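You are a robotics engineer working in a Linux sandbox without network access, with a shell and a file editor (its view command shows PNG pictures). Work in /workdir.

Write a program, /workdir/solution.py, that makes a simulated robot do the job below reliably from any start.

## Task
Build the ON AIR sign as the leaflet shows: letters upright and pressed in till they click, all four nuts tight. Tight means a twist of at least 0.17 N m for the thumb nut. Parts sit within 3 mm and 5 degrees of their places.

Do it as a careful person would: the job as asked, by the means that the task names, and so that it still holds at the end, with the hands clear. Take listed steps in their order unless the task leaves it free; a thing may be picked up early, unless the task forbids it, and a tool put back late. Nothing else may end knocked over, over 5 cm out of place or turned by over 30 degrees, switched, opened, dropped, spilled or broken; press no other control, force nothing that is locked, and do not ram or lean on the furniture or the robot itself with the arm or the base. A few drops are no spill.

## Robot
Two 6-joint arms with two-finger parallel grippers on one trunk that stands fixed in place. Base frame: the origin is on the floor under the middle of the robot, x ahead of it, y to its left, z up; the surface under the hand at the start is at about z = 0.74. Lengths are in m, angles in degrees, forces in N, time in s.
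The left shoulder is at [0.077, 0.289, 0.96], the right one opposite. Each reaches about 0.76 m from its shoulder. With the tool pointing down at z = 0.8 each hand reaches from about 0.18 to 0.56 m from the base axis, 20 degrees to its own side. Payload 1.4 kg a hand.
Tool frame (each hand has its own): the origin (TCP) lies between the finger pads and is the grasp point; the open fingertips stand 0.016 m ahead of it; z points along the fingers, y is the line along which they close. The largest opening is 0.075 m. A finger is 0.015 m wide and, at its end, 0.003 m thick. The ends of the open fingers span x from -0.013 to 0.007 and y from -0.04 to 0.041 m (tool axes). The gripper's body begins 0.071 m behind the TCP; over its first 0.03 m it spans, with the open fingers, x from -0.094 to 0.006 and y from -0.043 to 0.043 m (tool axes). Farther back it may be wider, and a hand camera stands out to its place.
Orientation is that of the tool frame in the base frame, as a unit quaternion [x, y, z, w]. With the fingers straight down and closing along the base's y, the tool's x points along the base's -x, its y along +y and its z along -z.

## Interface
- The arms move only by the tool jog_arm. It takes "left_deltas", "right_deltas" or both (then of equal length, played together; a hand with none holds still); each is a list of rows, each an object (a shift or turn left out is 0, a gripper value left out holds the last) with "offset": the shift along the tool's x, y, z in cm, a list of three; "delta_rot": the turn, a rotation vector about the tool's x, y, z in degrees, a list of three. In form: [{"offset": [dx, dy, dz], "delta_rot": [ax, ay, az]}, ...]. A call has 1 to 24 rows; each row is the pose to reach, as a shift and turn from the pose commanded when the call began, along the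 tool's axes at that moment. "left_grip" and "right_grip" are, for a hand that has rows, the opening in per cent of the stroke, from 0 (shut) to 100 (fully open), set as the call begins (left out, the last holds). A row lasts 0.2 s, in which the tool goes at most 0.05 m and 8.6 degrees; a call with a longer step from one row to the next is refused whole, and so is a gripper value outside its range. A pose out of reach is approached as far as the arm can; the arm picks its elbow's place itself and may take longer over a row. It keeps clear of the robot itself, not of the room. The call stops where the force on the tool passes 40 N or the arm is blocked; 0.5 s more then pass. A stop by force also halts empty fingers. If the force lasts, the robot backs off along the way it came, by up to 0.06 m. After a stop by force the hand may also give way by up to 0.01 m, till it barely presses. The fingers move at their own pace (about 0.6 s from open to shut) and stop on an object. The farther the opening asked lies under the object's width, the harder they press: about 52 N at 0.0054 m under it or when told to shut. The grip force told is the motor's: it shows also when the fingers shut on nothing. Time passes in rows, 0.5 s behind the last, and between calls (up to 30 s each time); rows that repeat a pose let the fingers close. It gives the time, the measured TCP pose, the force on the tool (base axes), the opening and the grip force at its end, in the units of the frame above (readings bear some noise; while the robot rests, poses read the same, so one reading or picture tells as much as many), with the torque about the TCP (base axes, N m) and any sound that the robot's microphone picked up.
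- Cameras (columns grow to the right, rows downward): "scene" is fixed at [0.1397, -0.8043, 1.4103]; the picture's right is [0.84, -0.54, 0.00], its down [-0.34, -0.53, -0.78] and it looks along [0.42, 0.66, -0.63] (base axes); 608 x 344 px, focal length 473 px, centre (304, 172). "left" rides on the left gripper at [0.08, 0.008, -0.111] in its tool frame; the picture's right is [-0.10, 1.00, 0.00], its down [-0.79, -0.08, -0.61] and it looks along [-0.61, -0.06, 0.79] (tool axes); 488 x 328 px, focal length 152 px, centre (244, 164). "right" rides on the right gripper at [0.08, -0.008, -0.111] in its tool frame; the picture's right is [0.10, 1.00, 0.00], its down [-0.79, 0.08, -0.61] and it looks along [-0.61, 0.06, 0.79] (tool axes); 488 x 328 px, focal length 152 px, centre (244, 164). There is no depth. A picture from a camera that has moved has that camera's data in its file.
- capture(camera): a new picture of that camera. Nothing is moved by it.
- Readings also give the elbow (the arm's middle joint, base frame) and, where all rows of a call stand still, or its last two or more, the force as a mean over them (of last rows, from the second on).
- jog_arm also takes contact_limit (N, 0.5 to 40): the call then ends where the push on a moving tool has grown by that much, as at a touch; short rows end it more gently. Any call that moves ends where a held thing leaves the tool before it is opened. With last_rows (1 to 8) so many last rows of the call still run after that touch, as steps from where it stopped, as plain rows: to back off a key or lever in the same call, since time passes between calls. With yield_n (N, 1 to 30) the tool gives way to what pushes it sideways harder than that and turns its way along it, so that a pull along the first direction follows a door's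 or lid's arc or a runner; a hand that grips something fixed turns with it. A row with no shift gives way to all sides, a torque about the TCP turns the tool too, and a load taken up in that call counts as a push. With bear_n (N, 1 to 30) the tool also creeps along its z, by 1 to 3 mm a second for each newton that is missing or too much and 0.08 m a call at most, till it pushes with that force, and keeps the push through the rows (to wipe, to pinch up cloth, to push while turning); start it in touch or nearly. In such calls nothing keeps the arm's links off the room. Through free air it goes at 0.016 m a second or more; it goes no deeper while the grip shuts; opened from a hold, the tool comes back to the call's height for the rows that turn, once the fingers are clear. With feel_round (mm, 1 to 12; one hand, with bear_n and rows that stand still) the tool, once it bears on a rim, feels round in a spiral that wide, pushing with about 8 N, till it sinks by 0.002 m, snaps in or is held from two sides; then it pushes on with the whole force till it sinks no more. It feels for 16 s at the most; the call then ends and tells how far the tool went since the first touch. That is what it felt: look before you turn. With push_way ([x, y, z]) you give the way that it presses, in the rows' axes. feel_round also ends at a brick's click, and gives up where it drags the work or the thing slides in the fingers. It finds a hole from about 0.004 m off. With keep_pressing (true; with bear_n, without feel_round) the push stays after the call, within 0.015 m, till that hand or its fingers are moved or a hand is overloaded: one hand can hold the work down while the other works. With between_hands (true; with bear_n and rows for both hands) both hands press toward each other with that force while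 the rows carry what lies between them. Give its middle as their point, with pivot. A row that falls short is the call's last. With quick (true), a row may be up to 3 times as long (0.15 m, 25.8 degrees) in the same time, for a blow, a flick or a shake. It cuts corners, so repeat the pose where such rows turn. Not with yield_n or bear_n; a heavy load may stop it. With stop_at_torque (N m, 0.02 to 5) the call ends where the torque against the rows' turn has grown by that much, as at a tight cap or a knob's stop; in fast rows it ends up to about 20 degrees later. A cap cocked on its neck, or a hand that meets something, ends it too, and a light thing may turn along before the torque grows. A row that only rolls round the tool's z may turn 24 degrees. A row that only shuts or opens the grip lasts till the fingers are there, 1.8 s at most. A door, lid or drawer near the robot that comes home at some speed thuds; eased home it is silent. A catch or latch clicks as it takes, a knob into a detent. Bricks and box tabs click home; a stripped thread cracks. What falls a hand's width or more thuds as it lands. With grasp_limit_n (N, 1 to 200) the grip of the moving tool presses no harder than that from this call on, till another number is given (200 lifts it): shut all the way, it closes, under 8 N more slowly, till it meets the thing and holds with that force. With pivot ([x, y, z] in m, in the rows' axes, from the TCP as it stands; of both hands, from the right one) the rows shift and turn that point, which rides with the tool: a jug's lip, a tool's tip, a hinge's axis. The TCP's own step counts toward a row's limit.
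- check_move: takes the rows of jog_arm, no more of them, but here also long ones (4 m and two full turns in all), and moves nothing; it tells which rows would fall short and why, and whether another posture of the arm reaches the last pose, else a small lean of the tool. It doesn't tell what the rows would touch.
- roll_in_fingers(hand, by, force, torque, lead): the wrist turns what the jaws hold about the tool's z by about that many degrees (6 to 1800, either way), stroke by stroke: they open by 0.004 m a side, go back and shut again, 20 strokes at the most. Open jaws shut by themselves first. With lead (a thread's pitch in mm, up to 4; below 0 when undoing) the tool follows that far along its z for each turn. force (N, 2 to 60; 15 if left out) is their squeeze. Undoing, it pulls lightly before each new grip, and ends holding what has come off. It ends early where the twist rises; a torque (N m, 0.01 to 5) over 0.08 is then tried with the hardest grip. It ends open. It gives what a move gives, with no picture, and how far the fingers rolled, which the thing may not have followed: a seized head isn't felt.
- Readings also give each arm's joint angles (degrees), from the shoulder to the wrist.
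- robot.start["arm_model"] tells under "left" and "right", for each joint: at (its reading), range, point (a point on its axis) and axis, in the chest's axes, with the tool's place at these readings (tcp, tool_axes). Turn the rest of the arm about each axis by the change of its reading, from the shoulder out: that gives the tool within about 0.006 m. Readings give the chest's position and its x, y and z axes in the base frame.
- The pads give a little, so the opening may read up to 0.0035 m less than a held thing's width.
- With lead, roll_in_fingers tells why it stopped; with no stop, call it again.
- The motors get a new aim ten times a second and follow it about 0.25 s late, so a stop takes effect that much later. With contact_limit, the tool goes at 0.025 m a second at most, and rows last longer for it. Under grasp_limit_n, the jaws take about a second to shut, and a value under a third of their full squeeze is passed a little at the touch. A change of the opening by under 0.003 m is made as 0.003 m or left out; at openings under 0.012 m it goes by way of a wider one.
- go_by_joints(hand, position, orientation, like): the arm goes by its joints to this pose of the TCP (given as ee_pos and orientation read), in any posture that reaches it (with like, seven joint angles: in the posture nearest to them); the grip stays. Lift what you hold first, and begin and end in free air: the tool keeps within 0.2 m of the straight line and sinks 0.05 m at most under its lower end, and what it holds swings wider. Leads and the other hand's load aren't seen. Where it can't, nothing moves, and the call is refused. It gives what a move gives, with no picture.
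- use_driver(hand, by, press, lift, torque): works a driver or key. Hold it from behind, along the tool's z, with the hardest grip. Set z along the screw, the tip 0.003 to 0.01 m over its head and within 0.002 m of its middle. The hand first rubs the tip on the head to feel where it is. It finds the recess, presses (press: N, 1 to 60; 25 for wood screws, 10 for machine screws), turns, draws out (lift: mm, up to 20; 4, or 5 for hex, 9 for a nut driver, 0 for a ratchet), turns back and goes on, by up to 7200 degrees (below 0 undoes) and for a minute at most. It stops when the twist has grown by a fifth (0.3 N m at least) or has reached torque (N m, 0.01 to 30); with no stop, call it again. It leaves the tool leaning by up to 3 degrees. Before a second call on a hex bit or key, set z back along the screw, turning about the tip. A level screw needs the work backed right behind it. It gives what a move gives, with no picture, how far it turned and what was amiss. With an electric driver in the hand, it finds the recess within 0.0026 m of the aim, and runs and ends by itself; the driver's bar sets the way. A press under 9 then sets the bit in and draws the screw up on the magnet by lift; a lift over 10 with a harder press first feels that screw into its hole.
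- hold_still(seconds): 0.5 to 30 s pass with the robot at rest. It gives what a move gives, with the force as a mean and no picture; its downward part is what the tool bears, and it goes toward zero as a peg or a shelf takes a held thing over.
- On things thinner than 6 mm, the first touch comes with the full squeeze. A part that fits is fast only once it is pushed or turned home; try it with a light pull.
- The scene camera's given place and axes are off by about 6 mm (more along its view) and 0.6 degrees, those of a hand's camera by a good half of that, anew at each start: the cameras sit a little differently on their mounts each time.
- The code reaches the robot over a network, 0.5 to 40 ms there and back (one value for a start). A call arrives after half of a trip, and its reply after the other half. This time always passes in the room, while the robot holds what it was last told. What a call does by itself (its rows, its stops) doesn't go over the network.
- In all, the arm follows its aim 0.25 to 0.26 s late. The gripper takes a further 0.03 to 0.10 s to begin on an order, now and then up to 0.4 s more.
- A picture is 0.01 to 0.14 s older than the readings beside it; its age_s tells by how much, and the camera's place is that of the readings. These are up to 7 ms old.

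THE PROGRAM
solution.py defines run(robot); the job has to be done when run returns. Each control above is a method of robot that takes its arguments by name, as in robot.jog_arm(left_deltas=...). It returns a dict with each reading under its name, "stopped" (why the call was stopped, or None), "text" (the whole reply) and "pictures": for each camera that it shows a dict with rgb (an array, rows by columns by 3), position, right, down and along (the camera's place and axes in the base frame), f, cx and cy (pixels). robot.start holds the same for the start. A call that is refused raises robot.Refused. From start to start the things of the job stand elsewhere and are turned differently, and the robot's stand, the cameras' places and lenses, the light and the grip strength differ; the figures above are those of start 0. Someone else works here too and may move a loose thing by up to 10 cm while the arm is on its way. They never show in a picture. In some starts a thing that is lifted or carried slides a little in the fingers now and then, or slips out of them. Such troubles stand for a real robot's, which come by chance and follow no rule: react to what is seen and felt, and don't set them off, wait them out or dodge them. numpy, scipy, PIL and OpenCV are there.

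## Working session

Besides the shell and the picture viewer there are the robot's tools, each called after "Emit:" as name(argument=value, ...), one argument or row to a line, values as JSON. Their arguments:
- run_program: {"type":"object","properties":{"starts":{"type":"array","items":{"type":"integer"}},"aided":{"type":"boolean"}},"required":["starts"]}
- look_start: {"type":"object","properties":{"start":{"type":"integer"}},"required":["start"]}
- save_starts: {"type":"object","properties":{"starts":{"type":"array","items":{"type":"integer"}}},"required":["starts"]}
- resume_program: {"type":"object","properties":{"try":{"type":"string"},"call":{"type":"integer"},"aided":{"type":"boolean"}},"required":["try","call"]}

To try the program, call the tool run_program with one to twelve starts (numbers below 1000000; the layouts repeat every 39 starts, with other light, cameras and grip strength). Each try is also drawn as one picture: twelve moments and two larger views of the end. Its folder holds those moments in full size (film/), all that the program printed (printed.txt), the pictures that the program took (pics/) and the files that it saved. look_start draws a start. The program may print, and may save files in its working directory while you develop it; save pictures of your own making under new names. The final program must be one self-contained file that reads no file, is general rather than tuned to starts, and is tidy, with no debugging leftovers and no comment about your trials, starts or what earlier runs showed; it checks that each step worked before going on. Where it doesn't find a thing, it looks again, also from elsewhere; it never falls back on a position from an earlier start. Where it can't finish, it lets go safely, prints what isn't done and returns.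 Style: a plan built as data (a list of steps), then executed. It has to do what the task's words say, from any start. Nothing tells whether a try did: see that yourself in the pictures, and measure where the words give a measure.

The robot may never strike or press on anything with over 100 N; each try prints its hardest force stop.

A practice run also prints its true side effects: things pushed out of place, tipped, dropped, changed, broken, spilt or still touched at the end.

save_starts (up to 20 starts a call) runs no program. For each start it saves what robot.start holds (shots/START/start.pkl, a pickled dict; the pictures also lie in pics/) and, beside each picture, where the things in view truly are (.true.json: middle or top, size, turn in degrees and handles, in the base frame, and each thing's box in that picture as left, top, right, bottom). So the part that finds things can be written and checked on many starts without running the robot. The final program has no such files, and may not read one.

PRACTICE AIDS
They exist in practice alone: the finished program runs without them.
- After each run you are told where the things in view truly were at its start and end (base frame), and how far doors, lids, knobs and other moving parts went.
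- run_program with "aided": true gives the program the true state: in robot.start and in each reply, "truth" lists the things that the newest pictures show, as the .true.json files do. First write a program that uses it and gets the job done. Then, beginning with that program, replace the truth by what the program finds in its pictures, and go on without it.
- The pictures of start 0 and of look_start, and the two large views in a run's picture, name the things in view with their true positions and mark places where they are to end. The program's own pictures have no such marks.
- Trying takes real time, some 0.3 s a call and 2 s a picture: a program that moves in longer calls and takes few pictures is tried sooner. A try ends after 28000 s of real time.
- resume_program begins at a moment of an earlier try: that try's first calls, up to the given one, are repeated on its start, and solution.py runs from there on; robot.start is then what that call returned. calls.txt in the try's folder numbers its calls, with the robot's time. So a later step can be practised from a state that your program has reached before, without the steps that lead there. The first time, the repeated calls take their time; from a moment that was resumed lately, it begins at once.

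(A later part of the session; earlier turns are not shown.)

```bash
cd /workdir && cat src/f_hands.py
```

```text
# ---------------------------------------------------------------------------------------------
# Looking round, travelling, picking up and putting down
# ---------------------------------------------------------------------------------------------

# Where the left tool goes to look round, as x, y, z, yaw and outward tilt. The first is its place of rest.
LOOKOUTS = [(0.28, 0.42, 0.93, 0, 0), (0.46, 0.44, 0.92, 30, 10), (0.58, 0.32, 0.92, -10, 30),
            (0.52, 0.10, 0.93, -20, 20), (0.40, 0.10, 0.92, -90, 0), (0.36, 0.08, 0.93, 0, 5)]
PICK_ROOM, RELEASE_ROOM = 0.018, 0.005
HOVER = 0.04
SETTING_PITCH = 17
GRIP_FORCE, DRAG_FORCE = 35, 4.5
PECKS = 24


def lookout_pose(arm, x, y, z, yaw, tilt):
    return shift(x, arm.side * y, z) @ turn(Z, arm.side * yaw) @ turn(Y, -tilt) @ DOWN


def lookout(arm, *place):
    return arm.joints_for(lookout_pose(arm, *place))


@dataclass(eq=False)
class Load:
    """A part in the fingers. Its pose in the tool frame is `pose` as last seen, and `felt` as told by touch.
    `laying` holds the angles at which the cover is to be let down."""
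    kind: str
    pose: np.ndarray
    width: float
    felt: np.ndarray = None
    laying: tuple = ()


class Search:
    """Where a seat may lie from where it is seen, along the tool's x and y, given the pecks that missed it."""
    SPOTS = np.mgrid[-0.0048:0.005:0.0004, -0.0036:0.004:0.0004].reshape(2, -1).T
    CATCHES = np.exp(-0.5 * (norm(SPOTS[:, None] - SPOTS) / 0.0008) ** 2)

    def __init__(self):
        self.chances = (1 + norm(self.SPOTS / (0.002, 0.0012)) ** 2) ** -2.5
        self.drift = np.zeros(2)

    @property
    def aim(self):
        """The likeliest spot, less what the arm tends to land off its aim."""
        return self.SPOTS[np.argmax(self.CATCHES @ self.chances)] - self.drift

    def missed(self, landing):
        self.drift = self.drift + 0.35 * np.clip(landing - self.aim - self.drift, -0.002, 0.002)
        self.chances = self.chances * (1 - 0.75 * special.ndtr((0.0009 - norm(self.SPOTS - landing)) / 0.0003))


class Hands:
    def __init__(self, robot):
        self.robot = robot
        self.arms = [Arm(robot, name) for name in SIDES]
        self.bench = Bench(self.arms)
        self.mishaps = []

    def other(self, arm):
        return self.arms[1 - self.arms.index(arm)]

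    @property
    def clicked(self):
        """Whether the letter now being fitted has been heard to click home."""
        return len(self.bench.letters) < len(POCKETS) and any(arm.heard_click for arm in self.arms)

    def lookouts(self, arm):
        """The postures from which an arm looks round, slightly different ones after each mishap."""
        random = np.random.default_rng(len(self.mishaps))
        for place in LOOKOUTS:
            joints = lookout(arm, *(place + random.uniform(-1, 1, 5) * (0.04, 0.05, 0, 25, 5)))
            fit = self.mishaps and strain(joints) < 3 and (self.bench.leaflet is None or self.gaps(arm, joints[None], STROKE)[0] > 0.018)
            yield joints if fit else lookout(arm, *place)

    def survey(self):
        """Looks round with both hands, calibrates the arms on the case and finds everything."""
        bench, views = self.bench, {}
        for arm in self.arms:
            arm.follow([lookout(arm, *LOOKOUTS[0])], opening=STROKE)
        for arm in self.arms:
            views[arm] = []
            for joints in self.lookouts(arm):
                arm.follow([joints])
                views[arm].append(arm.picture())
            arm.learn_mount(views[arm])
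            fits = [(find_case(arm.aim_view(view), 1), view) for view in views[arm][3:]]
            if not any(fit for fit, _ in fits):
                raise Setback("the case is not to be seen")
            fit, first = max((pair for pair in fits if pair[0]), key=lambda pair: pair[0].agreed.sum())
            if bench.case is None:
                bench.calibration.loosen_case(0, 0, fit.pose)
            bench.calibration.update(arm, first, fit)
            bench.case = bench.calibration.case
            for view in views[arm][::-1]:
                if view is not first:
                    bench.see_case(arm, arm.aim_view(view))
            case = bench.case @ turn(Z, 180 * (bench.case[1, 0] * arm.side < 0))
            for reach, yaw, tilt in ((0.04, -60, 10), (0.12, 50, 10), (0.08, 0, 5)):
                x, y, _ = carry(case, (reach, 0, 0))
                for back in np.arange(0, 0.2, 0.02):
                    joints = lookout(arm, x + 0.02 - back, y * arm.side, 0.885, yaw, tilt + 100 * back)
                    if strain(joints) < 3:
                        arm.follow([joints])
                        views[arm].append(arm.picture())
                        bench.see_case(arm, views[arm][-1])
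                        break
            arm.follow([lookout(arm, *LOOKOUTS[0])])
        views = [arm.aim_view(view) for arm in self.arms for view in views[arm]]
        if not bench.see_stand(views):
            raise Setback("the cover is not to be seen")
        bench.leaflet = find_leaflet(views, bench.stand[0, 3])
        bench.see_table(views)
        for view in views:
            bench.see_parts(view)
        for kind in RINGS:
            bench.decoys[kind] = [(spot, score / 2) for spot, score in bench.ring_spots(views, kind)[1]]
        bench.surveyed = True

    def look_round(self):
        """Looks at the case, the stand and the parts afresh."""
        views = []
        for arm in self.arms:
            for joints in self.lookouts(arm):
                self.travel(arm, joints)
                views.append((arm, *self.look(arm)))
            self.rest(arm)
        self.bench.see_studs([(view, case) for _, view, case in views])
        views = [arm.aim_view(view) for arm, view, _ in views]
        if self.bench.cover_in_stand:
            self.bench.see_stand(views)
        self.bench.loose = [part for part in self.bench.loose if not part.doubtful]
        for view in views:
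            self.bench.see_parts(view)
        self.bench.see_stray_tiles(views)
        for kind in set(self.bench.missing) & set(RINGS):
            self.bench.see_stray_ring(views, kind)

    def withdraw(self):
        """Sets down what the hands still hold, and takes them to rest, the upper one first."""
        for arm in sorted(self.arms, key=lambda arm: -arm.tool[2, 3]):
            if arm.load and not arm.holds_load():
                self.bench.missing[arm.load.kind].append(arm.tool[:2, 3])
                arm.load = None
            if arm.clamping and not arm.load:
                arm.grip(arm.opening + PICK_ROOM)
            if arm.load and self.clicked:
                self.release(arm)
            arm.rise(min(0.04, TABLE + 0.11 - arm.tool[2, 3]))
            if arm.load and arm.load.kind != "cover":
                self.set_aside(arm)
            if not arm.load:
                self.rest(arm)

    def recover(self):
        """Notes where the hands were when something went wrong, frees them and looks round."""
        self.mishaps += [(arm, arm.tool) for arm in self.arms]
        if self.bench.leaflet is not None:
            self.withdraw()
            if not any(arm.load for arm in self.arms):
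                self.look_round()

    def finish(self):
        """Frees the hands for good: what cannot be set aside is lowered until it is borne, and let go."""
        try:
            self.withdraw()
        finally:
            for arm in [arm for arm in self.arms if arm.load]:
                path = arm.line(shift(z=TABLE - carry(arm.tool @ arm.load.pose, shape_of(arm.load.kind))[:, 2].min()) @ arm.tool)
                arm.follow([arm.joints, *path[joint_room(path) > 0]], contact_limit=8)
                self.release(arm, STROKE)
                self.rest(arm)

    def inspect(self, part, views):
        """Measures a stray part anew, above all in the first of some views."""
        if part.kind in RINGS:
            pose, unexplained = see_tumbled(views, part.kind, part.middle, self.bench.level_at, part.pose[:3, Z] * (not part.doubtful))
        else:
            pose, unexplained = fit_tile(views[0], part.kind, part.pose, spread(0.008, 8), views[0].gripper, (3, 2, 1.2, 0.6, 0, 0, 0)), 0
        part.pose = part.pose if pose is None else pose
        if pose is None or unexplained > 0.7 or self.bench.at_stud(part.middle):
            self.bench.loose.remove(part)
            raise Setback(f"the fallen {part.kind} is not where it was")

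    def salvage_costs(self, part):
        """The holds on a stray part, and for each arm the cost of taking it so and turning it toward upright."""
        holds, settings = holds_on_stray(part.kind, part.pose), turn(Y, -np.array(PITCHES)) @ DOWN
        rests = [unrest(part.kind, settings @ inverse(hold.pose)).min() + abs(hold.pitch) / 10 for hold in holds]
        return holds, np.array([self.hold_costs(arm, part.pose[None], holds, PICK_ROOM, part)[:, 0] + rests for arm in self.arms])

    def salvage_way(self, part, arms):
        holds, costs = self.salvage_costs(part)
        costs[[arm not in arms for arm in self.arms]] = np.inf
        return self.cheapest(costs, holds, f"the fallen {part.kind} cannot be taken")

    def stands(self, part, view):
        """Whether a stray part stands on the table after all, and a view shows it just as it shows the others."""
        if part.pose[2, 3] > TABLE + 0.004 or lean_of(part.pose) > 6:
            return False
        pose = shift(*part.pose[:2, 3], TABLE) @ turn(Z, yaw_of(part.pose))
        if part.kind in POCKETS or any(flat_gap(pose, seen) < 0.006 for _, seen in find_rings(view, part.kind, view.gripper, [pose])):
            part.pose, part.astray, part.doubtful = pose, False, False
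        return not part.astray

    def salvage(self, part):
        """Looks closely at a stray part and, unless it stands on the table after all, takes it and sets it aside."""
        self.bench.missing.setdefault(part.kind, [])
        self.bench.decoys[part.kind].append((part.middle, 0.4))
        views = [self.look(self.watch(carry(part.pose, shape_of(part.kind)), self.arms))[0]]
        self.inspect(part, views)
        if self.stands(part, views[0]):
            return
        if np.isinf(self.salvage_costs(part)[1]).all():
            make_room(self, lambda: self.salvage_costs(part)[1].min())
        arm, hold = self.salvage_way(part, self.arms)
        self.travel(arm, self.hover(arm, part.pose @ hold.pose), hold.width + PICK_ROOM)
        views.insert(0, self.look(arm)[0])
        self.inspect(part, views)
        hold = self.salvage_way(part, [arm])[1]
        self.travel(arm, self.hover(arm, part.pose @ hold.pose), hold.width + PICK_ROOM)
        if part.kind in RINGS:
            self.seize(arm, part, part.pose, hold, views[0], -0.007)
        else:
            descent = Descent(arm, part.pose @ hold.pose)
            descent.alight((0.004, 0.004), 0.008)
            self.take(descent, part, part.pose, hold)
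        self.set_aside(arm)

    def cheapest(self, costs, choices, failure):
        """The arm and the choice with the least cost, of a row of costs for each arm."""
        if not np.isfinite(np.min(costs)):
            raise Setback(failure)
        side, index = np.unravel_index(np.argmin(costs), np.shape(costs))
        return self.arms[side], choices[index]

    def set_aside(self, arm):
        """Puts the held part down on a free spot near by, as upright as the hand can. If that is not upright,
        the spot lets the hand take it again from either side and turn it on."""
        load, spots = arm.load, self.bench.bare[self.bench.room_at(self.bench.bare) > 0.045]
        spots = spots[np.argsort(norm(spots - arm.tool[:2, 3]))]
        places = (np.array([shift(*spot, TABLE) for spot in np.vstack([spots[:15], spots[15:400:8]])])[:, None] @ twins_of("nut")).reshape(-1, 4, 4)
        settings = {hold.pitch: hold.pose for hold in holds_of(load.kind)[:len(PITCHES)]}
        rests = {pitch: unrest(load.kind, pose @ load.pose) + abs(pitch) / 10 for pitch, pose in settings.items()}

        def costs_at(pitch):
            return self.costs(arm, places @ settings[pitch], load.width + PICK_ROOM, None, (0.001, 0.005, 8))

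        for pitch in sorted((pitch for pitch in PITCHES if np.isfinite(rests[pitch])), key=rests.get):
            costs = costs_at(pitch)
            effort = costs + 10 * norm(places[:, :2, 3] - arm.tool[:2, 3]) + np.abs(arm.joints_for(places @ settings[pitch]) - arm.joints).max(axis=1) / 90
            if tumble_of(load.kind, settings[pitch] @ load.pose) > 45:
                effort += np.minimum(costs_at(min(PITCHES)) + costs_at(max(PITCHES)), 10)
            if costs.min() < 5:
                return self.put_down(arm, places[np.argmin(np.where(costs < 5, effort, np.inf))] @ settings[pitch])
        raise Setback(f"there is no room to put the {load.kind} down")

    def gaps(self, arm, joints, opening, but=None):
        """The clearance of an empty hand at some postures, once the other arm has gone to rest."""
        other = self.other(arm)
        return clearance(arm, joints, opening, self.bench.obstacles(but), other, lookout(other, *LOOKOUTS[0]))

    def gaps_now(self, arm, joints):
        """The clearance at some postures with both hands as they are."""
        other = self.other(arm)
        points = arm.load and carry(arm.load.pose, surface_points(shape_of(arm.load.kind)))
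        held = [(other.tool @ other.load.pose, shape_of(other.load.kind))] if other.load else []
        return clearance(arm, joints, arm.opening, self.bench.obstacles() + held, other, other.joints, points)

    def travel(self, arm, goal, opening=None):
        """Takes an arm to a posture by a clear way. The other one goes to rest first, unless it holds something."""
        if not self.other(arm).load:
            self.rest(self.other(arm))
        if opening is not None and opening < arm.opening - 0.002:
            arm.grip(opening)
        self.go(arm, goal)
        if opening is not None and opening > arm.opening + 0.002:
            arm.grip(opening)

    def go(self, arm, goal):
        path = route(arm, goal, lambda joints: self.gaps_now(arm, joints))
        if path is None:
            raise Setback("no clear way")
        if not arm.follow(path):
            raise Setback("the arm was stopped on its way")

    def rest(self, arm):
        goal = lookout(arm, *LOOKOUTS[0])
        if np.abs(arm.joints - goal).max() > 5:
            self.go(arm, goal)

    def viewpoint(self, arm, points):
        """The posture from which an arm's camera shows most of some points, and how well (0 if not at all)."""
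        x, y = points[:, :2].mean(axis=0)
        places = itertools.product(x + np.array([-0.12, -0.06, 0, 0.06]), y * arm.side + np.array([-0.05, 0.03, 0.11, 0.19, 0.27]),
                                   (0.86, 0.9, 0.94), range(-90, 91, 30), (0, 15, 30))
        joints = arm.joints_for(np.array([lookout_pose(arm, *place) for place in places]))
        joints = joints[strain(joints) < 2]
< truncated lines 300-357 >
...and the part's best twin pose for it."""
        twins = pose @ twins_of(kind)
        costs = self.hold_costs(arm, twins, holds, room, but)
        return costs.min(axis=1), twins[costs.argmin(axis=1)]

    def twin_for(self, arm, part, hold):
        """That twin of a part's pose on which an arm best takes a hold."""
        cost, twin = self.grasp_costs(arm, part.pose, part.kind, [hold], PICK_ROOM, part)
        if not np.isfinite(cost[0]):
            raise Setback(f"the {part.kind} cannot be taken so")
        return twin[0]

    def hover(self, arm, tool, height=HOVER):
        return arm.way_up(arm.joints_for(tool), tool[2, 3] + height)[-1]

    def look(self, arm):
        """Takes a picture, measures the held part and the case in it, and returns it with the case's pose."""
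        view = arm.picture()
        if arm.load and arm.load.kind != "cover":
            self.gauge(arm, view)
        case = self.bench.see_case(arm, view, self.hiding(arm, view))
        return view, self.bench.case if case is None else case

    @staticmethod
    def hiding(arm, view):
        return [carry(view.tool @ arm.load.pose, shape_of(arm.load.kind))] if arm.load else []

    def gauge(self, arm, view):
        """Measures where the held part sits in the fingers."""
        load = arm.load
        if not arm.holds_load():
            raise Setback(f"the {load.kind} is not in the fingers")
        start, closing = view.tool @ load.felt, np.abs(load.felt[1, :3]) > 0.7
        sigma = np.where(closing, 0.0005, (0.003, 0.003, 0.0003))
        if load.kind in RINGS:
            faces_camera = carry(inverse(start), place_of(view.camera))[Z] > 0.03
            painting = fit_ring(view, load.kind, start, sigma, view.gripper, -0.001) if faces_camera else None
            pose = painting and painting.pose
        else:
            pose = fit_tile(view, load.kind, start, spread(sigma, 0.7), np.zeros_like(view.gripper))
        if pose is not None:
            load.pose = inverse(view.tool) @ pose

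    def find(self, arm, part, tool_for, opening):
        """Hovers over a part until a picture shows it where it was thought to be; returns that picture."""
        for _ in range(4):
            self.travel(arm, self.hover(arm, tool_for()), opening)
            before, sightings = part.pose, part.sightings
            view = self.look(arm)[0]
            self.bench.see_parts(view, forget=False)
            if part.sightings == sightings:
                view = self.look(self.watch(carry(part.pose, shape_of(part.kind)), [arm]))[0]
                self.bench.see_parts(view)
                if part.sightings <= 1:
                    break
                self.travel(arm, self.hover(arm, tool_for()))
            if flat_gap(before, part.pose) < 0.008:
                return view
        raise Setback(f"the {part.kind} is not where it was")

    def pick(self, arm, part, hold):
        """Takes a loose part up from the table."""
        view = self.find(arm, part, lambda: self.twin_for(arm, part, hold) @ hold.pose, hold.width + PICK_ROOM)
        twins = part.pose @ twins_of(part.kind)
        if part.kind in RINGS:
            twins = shift(*place_of(part.pose)) @ turn(Z, [yaw_of(arm.tool @ inverse(hold.pose))])
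        self.seize(arm, part, twins[np.argmax(twins[:, :2, 0] @ (arm.tool @ inverse(hold.pose))[:2, 0])], hold, view)

    def seize(self, arm, part, pose, hold, view, deepest=-1.0):
        """Feels for the ground beside a part, corrects the pose that a view gave it by that, and takes it."""
        descent = Descent(arm, shift(z=-hold.lift) @ pose @ hold.pose)
        rise = descent.touch(0.004, deepest)
        if rise > 0.008:
            raise Setback(f"a finger came down on something beside the {part.kind}")
        sight = carry(pose, (0, 0, shape_of(part.kind)[-1, 2])) - place_of(view.camera)
        self.take(descent, part, shift(*(sight * rise * (rise > deepest) / sight[2])) @ pose, hold)

    def take(self, descent, part, pose, hold):
        """Comes down on a part that is known to have a pose, and shuts the fingers on it."""
        arm, descent.goal = descent.arm, pose @ hold.pose
        if not descent.alight((0.0025, 0.0012)):
            raise Setback("the arm does not come to its place")
        arm.grip(0, GRIP_FORCE)
        self.bench.loose.remove(part)
        felt = frame(inverse(hold.pose)[:3, :3], place_of(inverse(arm.tool) @ pose) * (1, 0, 1))
        arm.load = Load(part.kind, felt, hold.width, felt)
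        self.look(arm)

    def release(self, arm, room=RELEASE_ROOM):
        """Opens the fingers and lifts them clear."""
        arm.grip(arm.load.width + room)
        arm.load = None
        arm.rise(0.03)

    def put_down(self, arm, tool):
        """Sets the held part on the table, with the tool at about a pose."""
        self.travel(arm, self.hover(arm, tool, 0.02))
        self.look(arm)
        Descent(arm, tool).touch(0.005)
        part = Part(arm.load.kind, arm.tool @ arm.load.pose, sightings=2)
        arm.glide(arm.tool)
        part.astray = tumble_of(part.kind, part.pose) > 45
        if not part.astray:
            part.pose = shift(*part.middle[:2], TABLE) @ turn(Z, yaw_of(part.pose))
        self.bench.loose.append(part)
        self.release(arm, PICK_ROOM)

    def lower(self, arm, seat, lip):
        """Feels the lip above a seat with the held part set askew, then pecks until the part has gone past it.
        Returns the descent whose goal is on the lip."""
        load = arm.load

        def goal_for(case, offset):
            return case @ shift(z=lip) @ seat @ offset @ inverse(load.pose)

        def levelled(height):
            """The lip's height as felt, unless that is so far off that the part must sit otherwise in the fingers."""
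            if abs(height) < 0.0025:
                return height
            load.felt = inverse(arm.tool) @ shift(z=-height) @ arm.tool @ load.felt
            return 0.0

        askew = shift(y=0.005) if load.kind in RINGS else turn(Z, 9)
        self.travel(arm, self.hover(arm, goal_for(self.bench.case, askew), 0.018))
        descent = Descent(arm, goal_for(self.look(arm)[1], askew), carry(load.pose, shape_of(load.kind)[::2] * 0.5))
        level, past = descent.touch(0.002, -0.008), -min(0.55 * lip, 0.006)
        if level < -0.008:
            return descent
        search, level = Search(), levelled(level)
        for _ in range(PECKS):
            descent.go(0.012)
            goal, axes = goal_for(self.look(arm)[1], shift()), arm.tool[:2, :2]
            descent.goal = shift(*(axes @ search.aim), level) @ goal
            height = descent.touch(0.0015, past)
            if height < past or self.clicked:
                return descent
            if height > 0.0025 and load.kind in RINGS:
                level = levelled(level + height)
            search.missed((carry(arm.tool, descent.points) - carry(goal, descent.points)).mean(axis=0)[:2] @ axes)
        raise Setback(f"the {load.kind} does not go onto its place")

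    def direct_ways(self, part, place, holds):
        """The cheapest way for each arm to take a part to a place, as (cost, arm, hold, the place's twin)."""
        ways = []
        for arm in self.arms:
            costs, twins = self.grasp_costs(arm, place, part.kind, holds, RELEASE_ROOM, part)
            costs = costs + [abs(hold.pitch) / 10 for hold in holds]
            useful = np.flatnonzero(np.isfinite(costs))
            if len(useful):
                costs = costs[useful] + self.grasp_costs(arm, part.pose, part.kind, [holds[i] for i in useful], PICK_ROOM, part)[0]
                best = useful[costs.argmin()]
                ways.append((costs.min(), arm, holds[best], twins[best]))
        return min(ways, key=lambda way: way[0], default=(np.inf, None, None, None))

    def relay_way(self, part, place, holds):
        """The cheapest way to take a part to a free spot from which an arm can take it on to a place."""
        spots = self.bench.bare[self.bench.room_at(self.bench.bare, part) > 0.045]
        giver, taker = (min(self.arms, key=lambda arm: norm((place_of(pose) - foot_of(arm.side))[:2])) for pose in (part.pose, place))
        reaches = np.array([norm(spots - foot_of(arm.side)[:2]) for arm in (giver, taker)])
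        effort = (30 * (reaches - 0.43).clip(0) + 30 * (0.25 - reaches).clip(0)).sum(axis=0) + norm(spots - part.pose[:2, 3]) + norm(spots - place[:2, 3])
        ways = []
        for _ in range(6):
            spot = spots[effort.argmin()]
            effort = effort + 100 * (norm(spots - spot) < 0.05)
            for yaw in (0,) if part.kind in RINGS else range(0, 360, 45):
                pose = shift(*spot, TABLE) @ turn(Z, yaw)
                cost, *way = self.direct_ways(part, pose, holds_of(part.kind))
                if np.isfinite(cost):
                    before, part.pose = part.pose, pose
                    ways.append((cost + min(self.direct_ways(part, place, holds)[0], 50), *way))
                    part.pose = before
            if any(way[0] < 8 for way in ways):
                break
        return min(ways, key=lambda way: way[0], default=(np.inf, None, None, None))

    def drag_way(self, part):
        """How to drag a part under the fingertips toward a spot where it can be pinched: the arm, the tool's
        pose from the pressed point, and the part's shift, all after their cost. That is infinite if there is no way."""
        top = carry(part.pose, (0, 0, shape_of(part.kind)[-1, 2] - 0.002 * (part.kind in POCKETS)))
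        shifts = circle(1, 0, 16)[:, None] * np.arange(0, 0.23, 0.015)[:, None]
        room = self.bench.room_at((top + shifts)[..., :2], part) - radius_of(part.kind)
        free = np.logical_and.accumulate(room >= min(room[0, 0], 0.006), axis=1)
        ways = {}
        for arm, nearer in itertools.product(self.arms, (0, 0.006, 0.012) if part.kind in POCKETS else (0,)):
            inward = (foot_of(arm.side) - top)[:2]
            presses = shift(*(nearer * inward / norm(inward))) @ PRESSES
            costs = self.press_costs(arm, shift(*top) @ presses, part) + PRESS_TILTS / 30 + 500 * nearer
            usable = np.argsort(costs)[:min(np.isfinite(costs).sum(), 120)]
            for index in usable[::len(usable) // 15 + 1]:
                along_way = np.full(free.shape, np.inf)
                along_way[free] = self.press_costs(arm, np.array([shift(*(top + by)) for by in shifts[free]]) @ presses[index], part)
                along_way = np.maximum.accumulate(along_way, axis=1) + costs[index] + 30 * norm(shifts)
                for spot in map(tuple, np.argwhere(np.isfinite(along_way) & (norm(shifts) > 0.02))):
                    if along_way[spot] < ways.get(spot, (np.inf,))[0]:
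                        ways[spot] = along_way[spot], arm, presses[index], shifts[spot]
        for cost, arm, press, by in sorted(ways.values(), key=lambda way: way[0]):
            if self.grasp_costs(arm, shift(*by) @ part.pose, part.kind, holds_of(part.kind), PICK_ROOM + 0.012, part)[0].min() < 3:
                return cost, arm, press, by
        cost, *way = min(ways.values(), key=lambda way: norm(top + way[3] - foot_of(way[1].side)), default=[np.inf])
        return cost + 20, *way

    def drag(self, part, arm, press, by):
        """Presses the shut fingertips on a part and draws it along the table."""
        point = shift(z=shape_of(part.kind)[-1, 2]) @ shift(*(-0.003 * by / norm(by) * (part.kind in RINGS))) @ press
        self.find(arm, part, lambda: shift(*place_of(part.pose)) @ point, 0.0)
        tool = shift(*place_of(part.pose)) @ point
        depth = Descent(arm, tool).touch(0.0015 if part.kind in RINGS else 0.004) - 0.003
        for share in np.linspace(0, 1, int(norm(by) / 0.02) + 2)[1:]:
            arm.glide(shift(*(share * by[:2]), depth) @ tool, rest=2)
            depth += np.clip((arm.force[2] - DRAG_FORCE) / 2500, -0.002, 0.002)
        part.pose, part.sharpness = shift(*by) @ part.pose, 0.0
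        arm.rise(HOVER)
        self.bench.see_parts(self.look(arm)[0])

    def reach_cost(self, part):
        """The cost of getting hold of a part, be it after a drag. A sleeve is apt to topple in one."""
        cost = min(self.grasp_costs(arm, part.pose, part.kind, holds_of(part.kind), PICK_ROOM, part)[0].min() for arm in self.arms)
        return cost if np.isfinite(cost) else self.drag_way(part)[0] + (30 if part.kind == "sleeve" else 10)

    def bring_near(self, part):
        """Frees a part that cannot be pinched where it lies, by shifting the cover or by dragging the part."""
        cost, *way = self.drag_way(part)
        if (cost > 20 or part.kind == "sleeve") and make_room(self, lambda: self.reach_cost(part)):
            return
        if not way:
            raise Setback(f"no {part.kind} can be reached")
        self.drag(part, *way)

    def sure_parts(self, kind):
        """The loose parts of a kind that have been seen twice, after a second look if there are none."""
        while True:
            parts = [part for part in self.bench.loose if part.kind == kind]
            if not parts:
                self.bench.missing.setdefault(kind, [])
                raise Setback(f"no {kind} is to be seen")
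            if any(part.sightings > 1 for part in parts):
                return [part for part in parts if part.sightings > 1]
            part = max(parts, key=lambda part: part.sharpness)
            self.bench.see_parts(self.look(self.watch(carry(part.pose, shape_of(kind)), self.arms))[0])
            self.bench.loose = [other for other in self.bench.loose if other is not part or part.sightings > 1]

    def fetch(self, kind, seat):
        """Picks a part of a kind up so that it can go onto a seat. Returns the arm and the seat's twin for it."""
        holds = [hold for hold in holds_of(kind) if abs(hold.pitch) <= SETTING_PITCH]
        for _ in range(10):
            place = self.bench.case @ seat
            parts = sorted(self.sure_parts(kind), key=lambda part: (not part.astray, flat_gap(part.pose, place)))
            if parts[0].astray:
                self.salvage(parts[0])
                continue
            (cost, arm, hold, twin), part = min(((self.direct_ways(part, place, holds), part) for part in parts), key=lambda pair: pair[0][0])
            for other in parts if cost > 7 else ():
                relay_cost, *relay = self.relay_way(other, place, holds)
                if relay_cost + 3 < cost:
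                    self.pick(relay[0], other, relay[1])
                    self.put_down(relay[0], relay[2] @ inverse(relay[0].load.pose))
                    break
            else:
                if not np.isfinite(cost):
                    self.bring_near(part)
                    continue
                twin = inverse(self.bench.case) @ twin
                self.pick(arm, part, hold)
                return arm, twin
        raise Setback(f"the {kind} cannot be brought to its place")
```

```bash
cd /workdir && sed -n 298,360p src/f_hands.py; grep -n -i "nan\|Traceback" runs/071_start90/*.txt | head -20; ls runs/071_start90 runs/071_start90/ck | head -60
```

```text
        joints = arm.joints_for(np.array([lookout_pose(arm, *place) for place in places]))
        joints = joints[strain(joints) < 2]
        if not len(joints):
            return None, 0.0
        cameras = arm.true_pose(joints) @ arm.mount
        local = carry(inverse(cameras), points)
        across, down = np.moveaxis(local[..., :2] / np.maximum(local[..., 2:], 1e-3), -1, 0)
        shown = (np.abs(across) < 1.4) & (down > -0.95) & (down < np.where(np.abs(across) > 0.75, 0.35, -0.2))
        quality = shown * np.minimum((place_of(cameras)[:, None] - points)[..., 2] / norm(local) ** 2, 6) / 6
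        quality /= 1 + self.mishaps_at(arm, arm.true_pose(joints)[:, None], 0.07)
        balls, radii, _ = arm_balls(self.other(arm), self.other(arm).joints[None], self.other(arm).opening)
        best = None, 0.0
        for index in np.argsort(-quality.mean(axis=1)):
            if quality[index].mean() <= best[1]:
                break
            rays = points - place_of(cameras[index])
            offsets = balls[0, radii > 0.004] - place_of(cameras[index])
            shares = np.clip(offsets @ rays.T / norm(rays) ** 2, 0, 1)
            free = (norm(offsets[:, None] - shares[..., None] * rays) > radii[radii > 0.004, None] + 0.005).all(axis=0)
            if (quality[index] * free).mean() > best[1] and self.gaps_now(arm, joints[index, None])[0] > 0.018:
                best = joints[index], (quality[index] * free).mean()
        return best

    def watch(self, points, arms):
        """Sends that one of these arms to look at some points which will see them best, and returns it."""
        (joints, quality), arm = max(((self.viewpoint(arm, points), arm) for arm in arms), key=lambda pair: pair[0][1])
        if not quality:
            raise Setback("there is no place to look from")
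        self.go(arm, joints)
        return arm

    def costs(self, arm, tools, opening, but, tightness):
        """How awkward tool poses are, how tight, and how like those at which something has gone wrong.
        `tightness` gives the least gap, an ample gap, and the cost of having only the least."""
        joints, (least, ample, penalty) = arm.joints_for(tools), tightness
        costs = strain(joints)
        reached = np.isfinite(costs)
        if reached.any():
            gaps = self.gaps(arm, joints[reached], opening, but)
            costs[reached] += np.where(gaps > least, penalty * (ample - gaps).clip(0) / (ample - least), np.inf)
        return costs + 3 * self.mishaps_at(arm, tools, 0.025)

    def mishaps_at(self, arm, tools, reach):
        """How often something has gone wrong with an arm at about each of some tool poses."""
        return sum(1 * (norm(tools[..., :2, 3] - tool[:2, 3]) < reach) * (norm(tools[..., :3, 1] - tool[:3, 1]) < 0.4)
                   for owner, tool in self.mishaps if owner is arm)

    def press_costs(self, arm, tools, but=None):
        return self.costs(arm, tools, 0, but, (0.003, 0.012, 3.6))

    def hold_costs(self, arm, poses, holds, room, but):
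        """The cost of taking each hold on a part in each of some poses."""
        tools = poses[None] @ np.array([hold.pose for hold in holds])[:, None]
        costs, widths = 0.5 * np.minimum(strain(arm.joints_for(shift(z=0.03) @ tools)), 6), np.array([hold.width for hold in holds])
        for width in set(widths):
            costs[widths == width] += self.costs(arm, tools[widths == width], width + room, but, (0.001, 0.005, 8))
        return costs

    def grasp_costs(self, arm, pose, kind, holds, room, but=None):
        """For each hold, the cost of taking it on a part at a pose, and the part's best twin pose for it."""
        twins = pose @ twins_of(kind)
        costs = self.hold_costs(arm, twins, holds, room, but)
        return costs.min(axis=1), twins[costs.argmin(axis=1)]
runs/071_start90/printed.txt:1:Setback (press in the letter O): cannot convert float NaN to integer
runs/071_start90/printed.txt:2:Setback (press in the letter O): cannot convert float NaN to integer
runs/071_start90:
calls.txt
ck
film
film.png
log.txt
pics
printed.txt
solution.py

runs/071_start90/ck:
1.pkl
10.pkl
100.pkl
101.pkl
102.pkl
103.pkl
104.pkl
105.pkl
106.pkl
107.pkl
108.pkl
109.pkl
11.pkl
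110.pkl
111.pkl
112.pkl
113.pkl
114.pkl
115.pkl
116.pkl
117.pkl
118.pkl
119.pkl
12.pkl
120.pkl
121.pkl
122.pkl
123.pkl
124.pkl
125.pkl
126.pkl
127.pkl
128.pkl
129.pkl
13.pkl
130.pkl
131.pkl
132.pkl
133.pkl
134.pkl
135.pkl
136.pkl
137.pkl
138.pkl
139.pkl
14.pkl
140.pkl
141.pkl
142.pkl
```

```bash
cd /workdir && cat src/c_arm.py src/z_plan.py src/h_steps.py xr.py
```

```text
# ---------------------------------------------------------------------------------------------
# An arm: its true pose, and moves that allow for the friction in its joints
# ---------------------------------------------------------------------------------------------

# How an arm differs from its readings: the joints' offsets, their give per N m of the arm's own weight,
# the slack in the base joint, and the misplacement of the arm's foot and of the tool.
OFFSET, GIVE, SLACK, FOOT, TOOL = slice(0, 6), slice(6, 12), 12, slice(13, 19), slice(19, 25)
FAULT_MEAN = np.r_[np.zeros(6), 0, 0.08, 0.05, 0.7, 1.7, 0, 0.1, 0.01, 0, -0.004, 0, -1.0, 0, np.zeros(6)]
FAULT_SIGMA = np.r_[1, 1, 1, 2.5, 1.5, 2.5, 1e-3, 0.06, 0.06, 0.4, 0.7, 1e-3, 0.06,
                    0.008, 0.008, 0.008, 0.7, 1.0, 0.1, 4e-4, 4e-4, 4e-4, 0.2, 0.2, 0.2]
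LAG = np.array([0.11, 0.7, 0.45, 0.38, 0.18, 0.22])
STIFFNESS = np.radians([80.0, 80, 80, 10, 10, 10])
MOST_GIVE = 9.3
TOUCH_FORCE, FRICTION_FORCE = 2.2, 7.0
GIVE_PER_NEWTON = 0.00011
AIM_SCATTER = 0.00085
ROW_SHIFT, ROW_TURN, ROWS = 0.044, 7.5, 24
OVERREACH = 3
SMALL_PART = circle(0.015, 0.01, 4)


class Setback(Exception):
    """Something went wrong that a fresh try may mend."""


class Arm:
    def __init__(self, robot, name):
        self.robot, self.name, self.side = robot, name, SIDES[name]
        self.fault = FAULT_MEAN.copy()
        self.mount = camera_mount(self.side)
        self.lead = np.zeros(6)
        self.slack = 0.0
        self.load = None
        self.heard_click = False
        self.note(robot.start)

    def hear(self, reply):
        self.heard_click |= any(sound in reply.get("text", "").partition("heard:")[2] for sound in ("snap", "click"))
        return reply

    def note(self, reply):
        """Takes in the readings of a reply."""
        reading = frame(Rotation.from_quat(reply[self.name + "_orientation"]).as_matrix(), reply[self.name + "_ee_pos"])
        joints = backward(self.side, reading)
        self.joints = joints if np.isfinite(joints).all() else np.delete(reply[self.name + "_joint angles"], 2)
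        self.opening = reply[self.name + "_gripper_width"]
        self.clamping = reply[self.name + "_grip_force"] > 3 and self.opening > 0.001
        self.force = np.array(reply.get(self.name + "_mean force", reply[self.name + "_wrist_force"]))
        self.twist = reply[self.name + "_ft_torque"][Z]
        self.reply = self.hear(reply)
        return reply

    def true_pose(self, joints, fault=None, slack=None):
        """Where the tool is when the joints read so."""
        fault = self.fault if fault is None else fault
        bent = joints + fault[OFFSET] + fault[GIVE] * gravity_load(self.side, joints)
        bent[..., 0] -= fault[SLACK] * (self.slack if slack is None else slack)
        foot = shift(*foot_of(self.side))
        return foot @ small_motion(fault[FOOT]) @ inverse(foot) @ forward(self.side, bent)[0] @ small_motion(fault[TOOL])

    @property
    def tool(self):
        return self.true_pose(self.joints)

    def joints_for(self, tool, slack=0.0):
        """The readings at which the tool truly has a pose (or each of several)."""
        foot = shift(*foot_of(self.side))
        ideal = foot @ inverse(foot @ small_motion(self.fault[FOOT])) @ tool @ inverse(small_motion(self.fault[TOOL]))
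        bent = backward(self.side, ideal)
        joints = bent - self.fault[OFFSET]
        for _ in range(2):
            joints = bent - self.fault[OFFSET] - self.fault[GIVE] * gravity_load(self.side, joints)
        joints[..., 0] += self.fault[SLACK] * slack
        return joints

    def jacobian(self):
        """The tool's shift and turn (base axes, radians) per radian of each joint."""
        poses = forward(self.side, self.joints + np.vstack([np.zeros(6), 0.01 * np.eye(6)]))[0]
        turns = Rotation.from_matrix(poses[1:, :3, :3] @ poses[0, :3, :3].T).as_rotvec()
        return np.c_[place_of(poses[1:]) - place_of(poses[0]), turns].T / np.radians(0.01)

    def send(self, aims, opening=None, pace=1.0, rest=1, **options):
        """Moves the joints' aims through these values; tells whether they were all reached."""
        aim, rows = self.joints + self.lead, []
        for target in aims:
            start = rows[-1] if rows else aim
            probe = forward(self.side, np.linspace(start, target, 9))[0]
            steps = as_step(inverse(probe[:-1]) @ probe[1:])
            count = 8 * max(norm(steps[:, :3]).max() / ROW_SHIFT, norm(steps[:, 3:]).max() / ROW_TURN) / pace
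            rows += list(np.linspace(start, target, int(count) + 2)[1:])
        rows += [rows[-1]] * rest
        if opening is not None:
            options[self.name + "_grip"] = float(np.clip(100 * opening / STROKE, 0, 100))
        for first in range(0, len(rows), ROWS):
            batch = np.array(rows[first:first + ROWS])
            steps = as_step(inverse(forward(self.side, aim)[0]) @ forward(self.side, batch)[0])
            options[self.name + "_deltas"] = [{"offset": list(100 * s[:3]), "delta_rot": list(s[3:])} for s in steps]
            reply = self.note(self.robot.jog_arm(**options))
            if reply["stopped"] or "out of reach" in reply["text"]:
                self.lead = np.zeros(6)
                return False
            aim = batch[-1]
        self.lead = aim - self.joints
        return True

    def follow(self, path, trust=1.0, **options):
        """Moves the joints through these readings, each aim leading by what its joint will lag. `trust` is the
        share of the remaining error that is put down to bias, and so is allowed for from now on."""
        last, lead, aims = self.joints, self.lead, []
        for joints in np.clip(path, JOINT_LOW + 1, JOINT_HIGH - 1):
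            moves = np.abs(joints - last) > 0.012
            lead = np.where(moves, np.sign(joints - last) * LAG, lead)
            self.slack = np.clip(self.slack + (joints[0] - last[0]) / 0.1, -1, 1) if moves[0] else self.slack
            aims += [last + lead] * bool(not aims and moves.any()) + [np.where(moves, joints, last) + lead]
            last = np.where(moves, joints, last)
        done = self.send(aims, **options)
        self.slack = np.clip(self.slack + (self.joints[0] - last[0]) / 0.1, -1, 1)
        weight = COVER_WEIGHT if self.load and self.load.kind == "cover" else 0
        if done and abs(self.force[2] + weight) < TOUCH_FORCE and norm(self.force[:2]) < FRICTION_FORCE:
            self.lead += trust * (lead.clip(-LAG, LAG) - self.lead)
        return done

    def line(self, goal, start=None, spacing=0.012):
        """The readings along the straight way to a tool pose."""
        start = self.tool if start is None else start
        step = as_step(inverse(start) @ goal)
        return self.joints_for(between(start, goal, 1 + int(max(norm(step[:3]) / spacing, norm(step[3:]) / 6))), self.slack)

    def glide(self, goal, **options):
        path = self.line(goal)
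        if joint_room(path).min() < -OVERREACH:
            raise Setback("a place is out of reach")
        return self.follow(path, **options)

    def way_up(self, joints, level):
        """The postures from one straight up to a level, drawn in toward the arm's foot as far as its reach demands."""
        tool = self.true_pose(joints)
        inward = (foot_of(self.side) - place_of(tool))[:2]
        for pull in np.arange(0, 0.2, 0.01) if tool[2, 3] < level else ():
            path = self.line(shift(*(pull * inward / norm(inward)), level - tool[2, 3]) @ tool, tool)
            if strain(path[-1]) < np.inf and joint_room(path).min() > 0:
                return np.vstack([joints, path])
        return joints[None]

    def rise(self, height):
        if height > 0:
            self.follow(self.way_up(self.joints, self.tool[2, 3] + height))

    def miss(self, goal, points=SMALL_PART):
        """How far these points on the tool lie from where a goal has them: sideways, and up or down."""
        errors = carry(self.tool, points) - carry(goal, points)
        return np.array([norm(errors[:, :2]).max(), abs(errors[:, 2].mean())])

    def grip(self, opening, force=200):
        """Opens or shuts the fingers where they are."""
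        self.send([self.joints + self.lead], opening, rest=0, grasp_limit_n=force)

    def holds_load(self):
        return max(0.001, self.load.width - 0.006) < self.opening < self.load.width + 0.003

    def give_under(self, force, point):
        """How far beyond the joints their aims must lie for the tool to push so at a point."""
        wrench = np.r_[force, np.cross(point - place_of(self.tool), force)]
        return self.jacobian().T @ wrench / STIFFNESS

    def picture(self):
        picture = self.hear(self.robot.capture(camera=self.name))["pictures"][self.name]
        return View(picture, self.tool @ self.mount, self.tool, self.opening, self.joints, self.slack)

    def aim_view(self, view):
        """Gives a view of this arm the pose that the calibration now tells."""
        view.tool = self.true_pose(view.joints, slack=view.slack)
        view.camera = view.tool @ self.mount
        return view

    def learn_mount(self, views):
        """Finds the camera's true place on the hand from the fingers in its pictures."""
        covariance = spread(0.003, 0.3)
        for view in views + views[:1]:
            fit = fit_fingers(self.aim_view(view), covariance + spread(3e-4, 0.01))
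            if fit.agreed.min() >= 8:
                self.mount = inverse(fit.pose) @ view.camera
                covariance = inverse(inverse(covariance) + fit.information)


class Descent:
    """A way down to a tool pose. It rocks the tool slightly about some of its points, so that shoulder,
    elbow and wrist all keep moving: a joint that barely moves sticks, and spoils the landing."""
    HOP = 0.014
    ROCKS = np.linspace(-2.5, 2.5, 21)

    def __init__(self, arm, goal, points=SMALL_PART):
        self.arm, self.goal, self.points, self.doubt = arm, goal, points, 6.0
        joints = arm.joints_for(goal)
        self.heading = turn(Z, -arm.side * joints[0])
        slopes = np.array([arm.joints_for(shift(*step) @ goal) - joints for step in -1e-4 * np.eye(3)]) / 1e-4
        top, hop, bottom = (arm.joints_for(self.pose(height, self.ROCKS)) for height in (0.021, self.HOP, -0.013))
        margins = (np.abs(hop - joints)[:, 1:4] / (AIM_SCATTER * norm(slopes.T)[1:4])).min(axis=1)
        merits = np.where(np.minimum(joint_room(top), joint_room(bottom)) > 1, margins.clip(max=5), -9)
        self.rock = self.ROCKS[np.argmax(merits - 0.5 * np.abs(self.ROCKS) - np.minimum(strain(hop), 9))]

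    def pose(self, height, rock):
        pivot = shift(*carry(self.goal, self.points).mean(axis=0)) @ self.heading
        return shift(z=height) @ pivot @ turn(Y, rock * height / self.HOP) @ inverse(pivot) @ self.goal

    def go(self, height, trust=0.0, **options):
        joints = self.arm.joints_for(self.pose(height, self.rock), self.arm.slack)
        if joint_room(joints) < -OVERREACH or not self.arm.follow([joints], trust, **options):
            raise Setback("the arm was stopped on its way down")

    @property
    def borne(self):
        return self.arm.force[2] > TOUCH_FORCE

    @property
    def height(self):
        """How far above the goal the tool is, allowing for its give under a push."""
        rise = carry(self.arm.tool, self.points) - carry(self.goal, self.points)
        return rise[:, 2].mean() + GIVE_PER_NEWTON * self.arm.force[2]

    def alight(self, tolerance, height=0.0):
        """Hops down to a height until it is met, sideways and vertically; tells whether it was."""
        for attempt in range(8):
            trust = self.doubt / (self.doubt + 1)
            self.doubt = trust + 0.08
            self.go(height + self.HOP)
            self.go(height, trust, pace=0.15, rest=2)
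            if (self.arm.miss(self.pose(height, self.rock), self.points) < np.array(tolerance) * (1 + 0.15 * attempt)).all():
                return True
            if self.borne and self.height > height + 0.004:
                break
        return False

    def lean(self):
        """Pushes straight down a little: a far-stretched arm is too soft to feel a touch otherwise."""
        push = self.arm.give_under(np.array([0, 0, -TOUCH_FORCE]), carry(self.arm.tool, self.points).mean(axis=0))
        self.arm.send([self.arm.joints + self.arm.lead + push], pace=0.15, rest=2)

    def sink(self, heights, enough):
        """Goes down through some heights until something bears the tool or it is low enough; returns its height."""
        for height in heights:
            self.go(height, pace=0.08, rest=2)
            if not self.borne and self.height > max(height + 0.003, enough):
                self.lean()
            if self.borne or self.height < enough:
                break
        return self.height

    def touch(self, tolerance, enough=-1.0):
        """Goes down until something bears the tool or a height is passed; returns the height reached."""
        if self.alight((tolerance, 0.004), 0.006) or not self.borne:
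            if self.sink((-0.005, -0.009, -0.013), enough) >= enough and not self.borne:
                raise Setback("nothing was felt where something should be")
        return self.height


class Calibration:
    """A Kalman filter over both arms' faults and the case's x, y and yaw, fed with views of the case."""
    JITTER = spread(3e-4, 0.07)

    def __init__(self, arms):
        self.arms = arms
        self.state = np.r_[np.tile(FAULT_MEAN, len(arms)), np.zeros(3)]
        self.covariance = np.diag(np.r_[np.tile(FAULT_SIGMA, len(arms)), 1, 1, 100] ** 2)
        self.probes = np.r_[np.tile(FAULT_SIGMA, len(arms)), 1e-3, 1e-3, 0.1] * 0.01

    @staticmethod
    def case_at(state):
        return shift(*state[-3:-1], TABLE) @ turn(Z, state[-1])

    @property
    def case(self):
        return self.case_at(self.state)

    def fault_of(self, arm, state):
        return state[:-3].reshape(len(self.arms), -1)[self.arms.index(arm)]

    def loosen_case(self, distance, degrees, pose=None):
        """Allows for the case having been moved, to about a pose if one is given."""
        self.covariance[-3:, -3:] += np.diag([distance, distance, degrees]) ** 2
        if pose is not None:
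            self.state[-3:] = *place_of(pose)[:2], yaw_of(pose)

    def predict(self, arm, view, state):
        """The case in the tool's frame, its slopes by the state, and its scatter from the arm's jitter."""
        def seen(at):
            return inverse(arm.true_pose(view.joints, self.fault_of(arm, at), view.slack)) @ self.case_at(at)

        case = seen(state)
        slopes = as_step(inverse(case) @ np.array([seen(state + probe) for probe in np.diag(self.probes)])).T / self.probes
        lever = as_step(inverse(case) @ np.array([small_motion(step) for step in 1e-4 * np.eye(6)]) @ case).T / 1e-4
        return case, slopes, lever @ self.JITTER @ lever.T

    def doubt(self, arm, view):
        """The covariance of the case's pose in a view."""
        _, slopes, jitter = self.predict(arm, view, self.state)
        return slopes @ self.covariance @ slopes.T + jitter

    def surprise(self, arm, view, fit):
        """By how many standard deviations a fit is off: if the case has stayed put, and if it has slid."""
        error = as_step(inverse(self.case) @ fit.pose)
        scatter = self.doubt(arm, view) + 2 * inverse(fit.information + 1e-3 * np.eye(6))
        return [np.sqrt(error @ np.linalg.solve(scatter + slide, error)) for slide in (0, spread((0.1, 0.1, 0), (0, 0, 30)))]

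    def update(self, arm, view, fit):
        """Learns from the case as fitted in a view, and brings the view's pose up to date."""
        measured, state = inverse(view.tool) @ fit.pose, self.state
        for _ in range(3):
            case, slopes, jitter = self.predict(arm, view, state)
            scatter = slopes @ self.covariance @ slopes.T + jitter + 2 * inverse(fit.information + 1e-3 * np.eye(6))
            gain = self.covariance @ slopes.T @ inverse(scatter)
            state = self.state + gain @ (as_step(inverse(case) @ measured) + slopes @ (state - self.state))
        self.state, self.covariance = state, self.covariance - gain @ scatter @ gain.T
        for each in self.arms:
            each.fault = self.fault_of(each, state)
        return arm.aim_view(view).tool @ measured


# ---------------------------------------------------------------------------------------------
# The plan, in the order of the leaflet
# ---------------------------------------------------------------------------------------------

@dataclass(frozen=True)
class Step:
    title: str
    action: object
    arguments: tuple = ()


PLAN = ([Step("find the case and the parts", Hands.survey)] +
        [Step(f"press in the letter {letter}", fit_letter, (letter,)) for letter in POCKETS] +
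        [Step(f"put a sleeve on stud {stud + 1}", fit_sleeve, (stud,)) for stud in range(len(STUDS))] +
        [Step("lay the cover over the studs", fit_cover_on_studs)] +
        [Step(f"tighten a nut on stud {stud + 1}", fit_nut, (stud,)) for stud in range(len(STUDS))])
TRIES = 12


def carry_out(hands, step):
    """Tries a step, and after each setback frees the hands and looks round again. Tells whether it was done."""
    for attempt in range(TRIES):
        try:
            if attempt:
                hands.recover()
            step.action(hands, *step.arguments)
            return True
        except (Setback, hands.robot.Refused, ValueError) as setback:
            print(f"Setback ({step.title}): {setback}")
    return False


def run(robot):
    hands, left = Hands(robot), list(PLAN)
    while left and carry_out(hands, left[0]):
        left.pop(0)
    try:
        hands.finish()
    except (Setback, robot.Refused, ValueError) as setback:
        print(f"The hands are not back at rest: {setback}")
    print("Not done: " + "; ".join(step.title for step in left) if left else "The sign is built.")


# ---------------------------------------------------------------------------------------------
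# The steps of the leaflet
# ---------------------------------------------------------------------------------------------

def press_letter(hands, seat):
    """Presses the shut fingertips on the middle of a tile, harder and harder, until it clicks."""
    top = shift(z=TUBE_HEIGHT + TUBE_WIDTH / 2) @ seat
    point = place_of(hands.bench.case @ top)
    costs = [hands.press_costs(arm, shift(*point) @ PRESSES) + PRESS_TILTS / 8 + 20 * norm(point - foot_of(arm.side)) for arm in hands.arms]
    arm, press = hands.cheapest(costs, PRESSES, "the tile cannot be reached")
    hands.travel(arm, hands.hover(arm, shift(*point) @ press, 0.02), 0.0)
    point = place_of(hands.look(arm)[1] @ top)
    Descent(arm, shift(*point) @ press).touch(0.0025)
    start, per_newton = arm.joints, arm.give_under(np.array([0, 0, -1]), point)
    steady = min(28, MOST_GIVE / np.abs(per_newton[1]))
    for force in (*np.linspace(12, steady, 5), steady + 10):
        if hands.clicked or not arm.send([start + force * per_newton], rest=2):
            break
    arm.send([start])
    arm.rise(0.03)


def fit_letter(hands, letter):
    """Sets a tile into its pocket and presses it until it clicks."""
    bench, seat = hands.bench, shift(POCKETS[letter], 0, POCKET_FLOOR)
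    if not hands.clicked and not bench.unpressed:
        arm, twin = hands.fetch(letter, seat)
        hands.lower(arm, twin, CASE_TOP - POCKET_FLOOR)
        hands.release(arm)
    bench.loose, bench.unpressed = [part for part in bench.loose if part.kind != letter], True
    if not hands.clicked:
        press_letter(hands, seat)
    bench.unpressed = False
    if not hands.clicked:
        raise Setback(f"the {letter} has not clicked")
    bench.fitted.append(Part(letter, seat))
    for arm in hands.arms:
        arm.heard_click = False


def fit_sleeve(hands, stud):
    """Slides a sleeve down a stud, unless one is there already."""
    if hands.bench.fitted_at("sleeve", shift(*STUDS[stud])):
        return
    arm, seat = hands.fetch("sleeve", shift(*STUDS[stud], CASE_TOP))
    hands.lower(arm, seat, STUD_TOP - CASE_TOP)
    arm.glide(shift(z=TABLE + CASE_TOP + 0.002 - (arm.tool @ arm.load.pose)[2, 3]) @ arm.tool)
    hands.release(arm)
    if not ring_on_stud("sleeve", stud, *hands.look(arm)):
        watcher = hands.watch(carry(hands.bench.case @ seat, shape_of("sleeve")), [arm])
        if ring_on_stud("sleeve", stud, *hands.look(watcher)) is False:
            raise Setback("the sleeve is not on its stud")
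    hands.bench.fitted.append(Part("sleeve", seat))
T0=time.time();_co=carry_out
def carry_out(hands,step):
    i=PLAN.index(step);say('=====STEP',i,step.title,'cpu %.0f'%time.process_time(),'real %.0f'%(time.time()-T0),'sim',max(a.reply['time_s'] for a in hands.arms));hands.step=i;save(hands,f's{i}')
    try: return _co(hands,step)
    except Exception: say(traceback.format_exc());raise
_sbi=Setback.__init__
def _sb(self,*a): _sbi(self,*a);say('SETBACK',*a,'<',' '.join(f.name for f in traceback.extract_stack()[-6:-1]))
Setback.__init__=_sb
_rec=Hands.recover
def _recover(h): save(h,f'r{h.robot.n}');_rec(h);say('RECOVERED',[(p.kind,np.round(1000*place_of(p.pose)[:2]).astype(int).tolist(),p.sightings) for p in h.bench.loose])
Hands.recover=_recover
_ts=turn_stroke
def turn_stroke(arm,tools,twists,by_feel):
    n=len(twists);r=_ts(arm,tools,twists,by_feel);say('STROKE',len(tools),r,twists[n:],'miss',1000*arm.miss(tools[r]));return r
_run=run
_H=Hands.__init__
def _init(h,robot): _H(h,robot);robot.hands=h
Hands.__init__=_init
def run(robot): _run(Spy(robot))
def go_on(robot,path,step=None,fix=None,until=99,recover=False):
    robot=Spy(robot);h=restore(robot,'/workdir/runs/'+path+'.pkl')
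    upgrade(h)
    if fix: fix(h)
    if recover: h.recover()
    for s in PLAN[h.step if step is None else step:until]:
        if not carry_out(h,s): print('FAILED',s.title);break
    h.withdraw()
def upgrade(h):
    b=h.bench.__dict__
    if 'slid' not in b: b.update(slid=np.zeros(3),moved=np.zeros(3),decoys=collections.defaultdict(list),missing=collections.defaultdict(list),surveyed=True)
    for a in h.arms: a.__dict__.setdefault('clamping',False)
_mr=make_room
def make_room(h,t):
    r=_mr(h,t);say('MAKE_ROOM',r,'slid',1000*h.bench.slid,'moved',1000*h.bench.moved,'stand',mm(h.bench.stand),*ctrue(h.robot));return r
```

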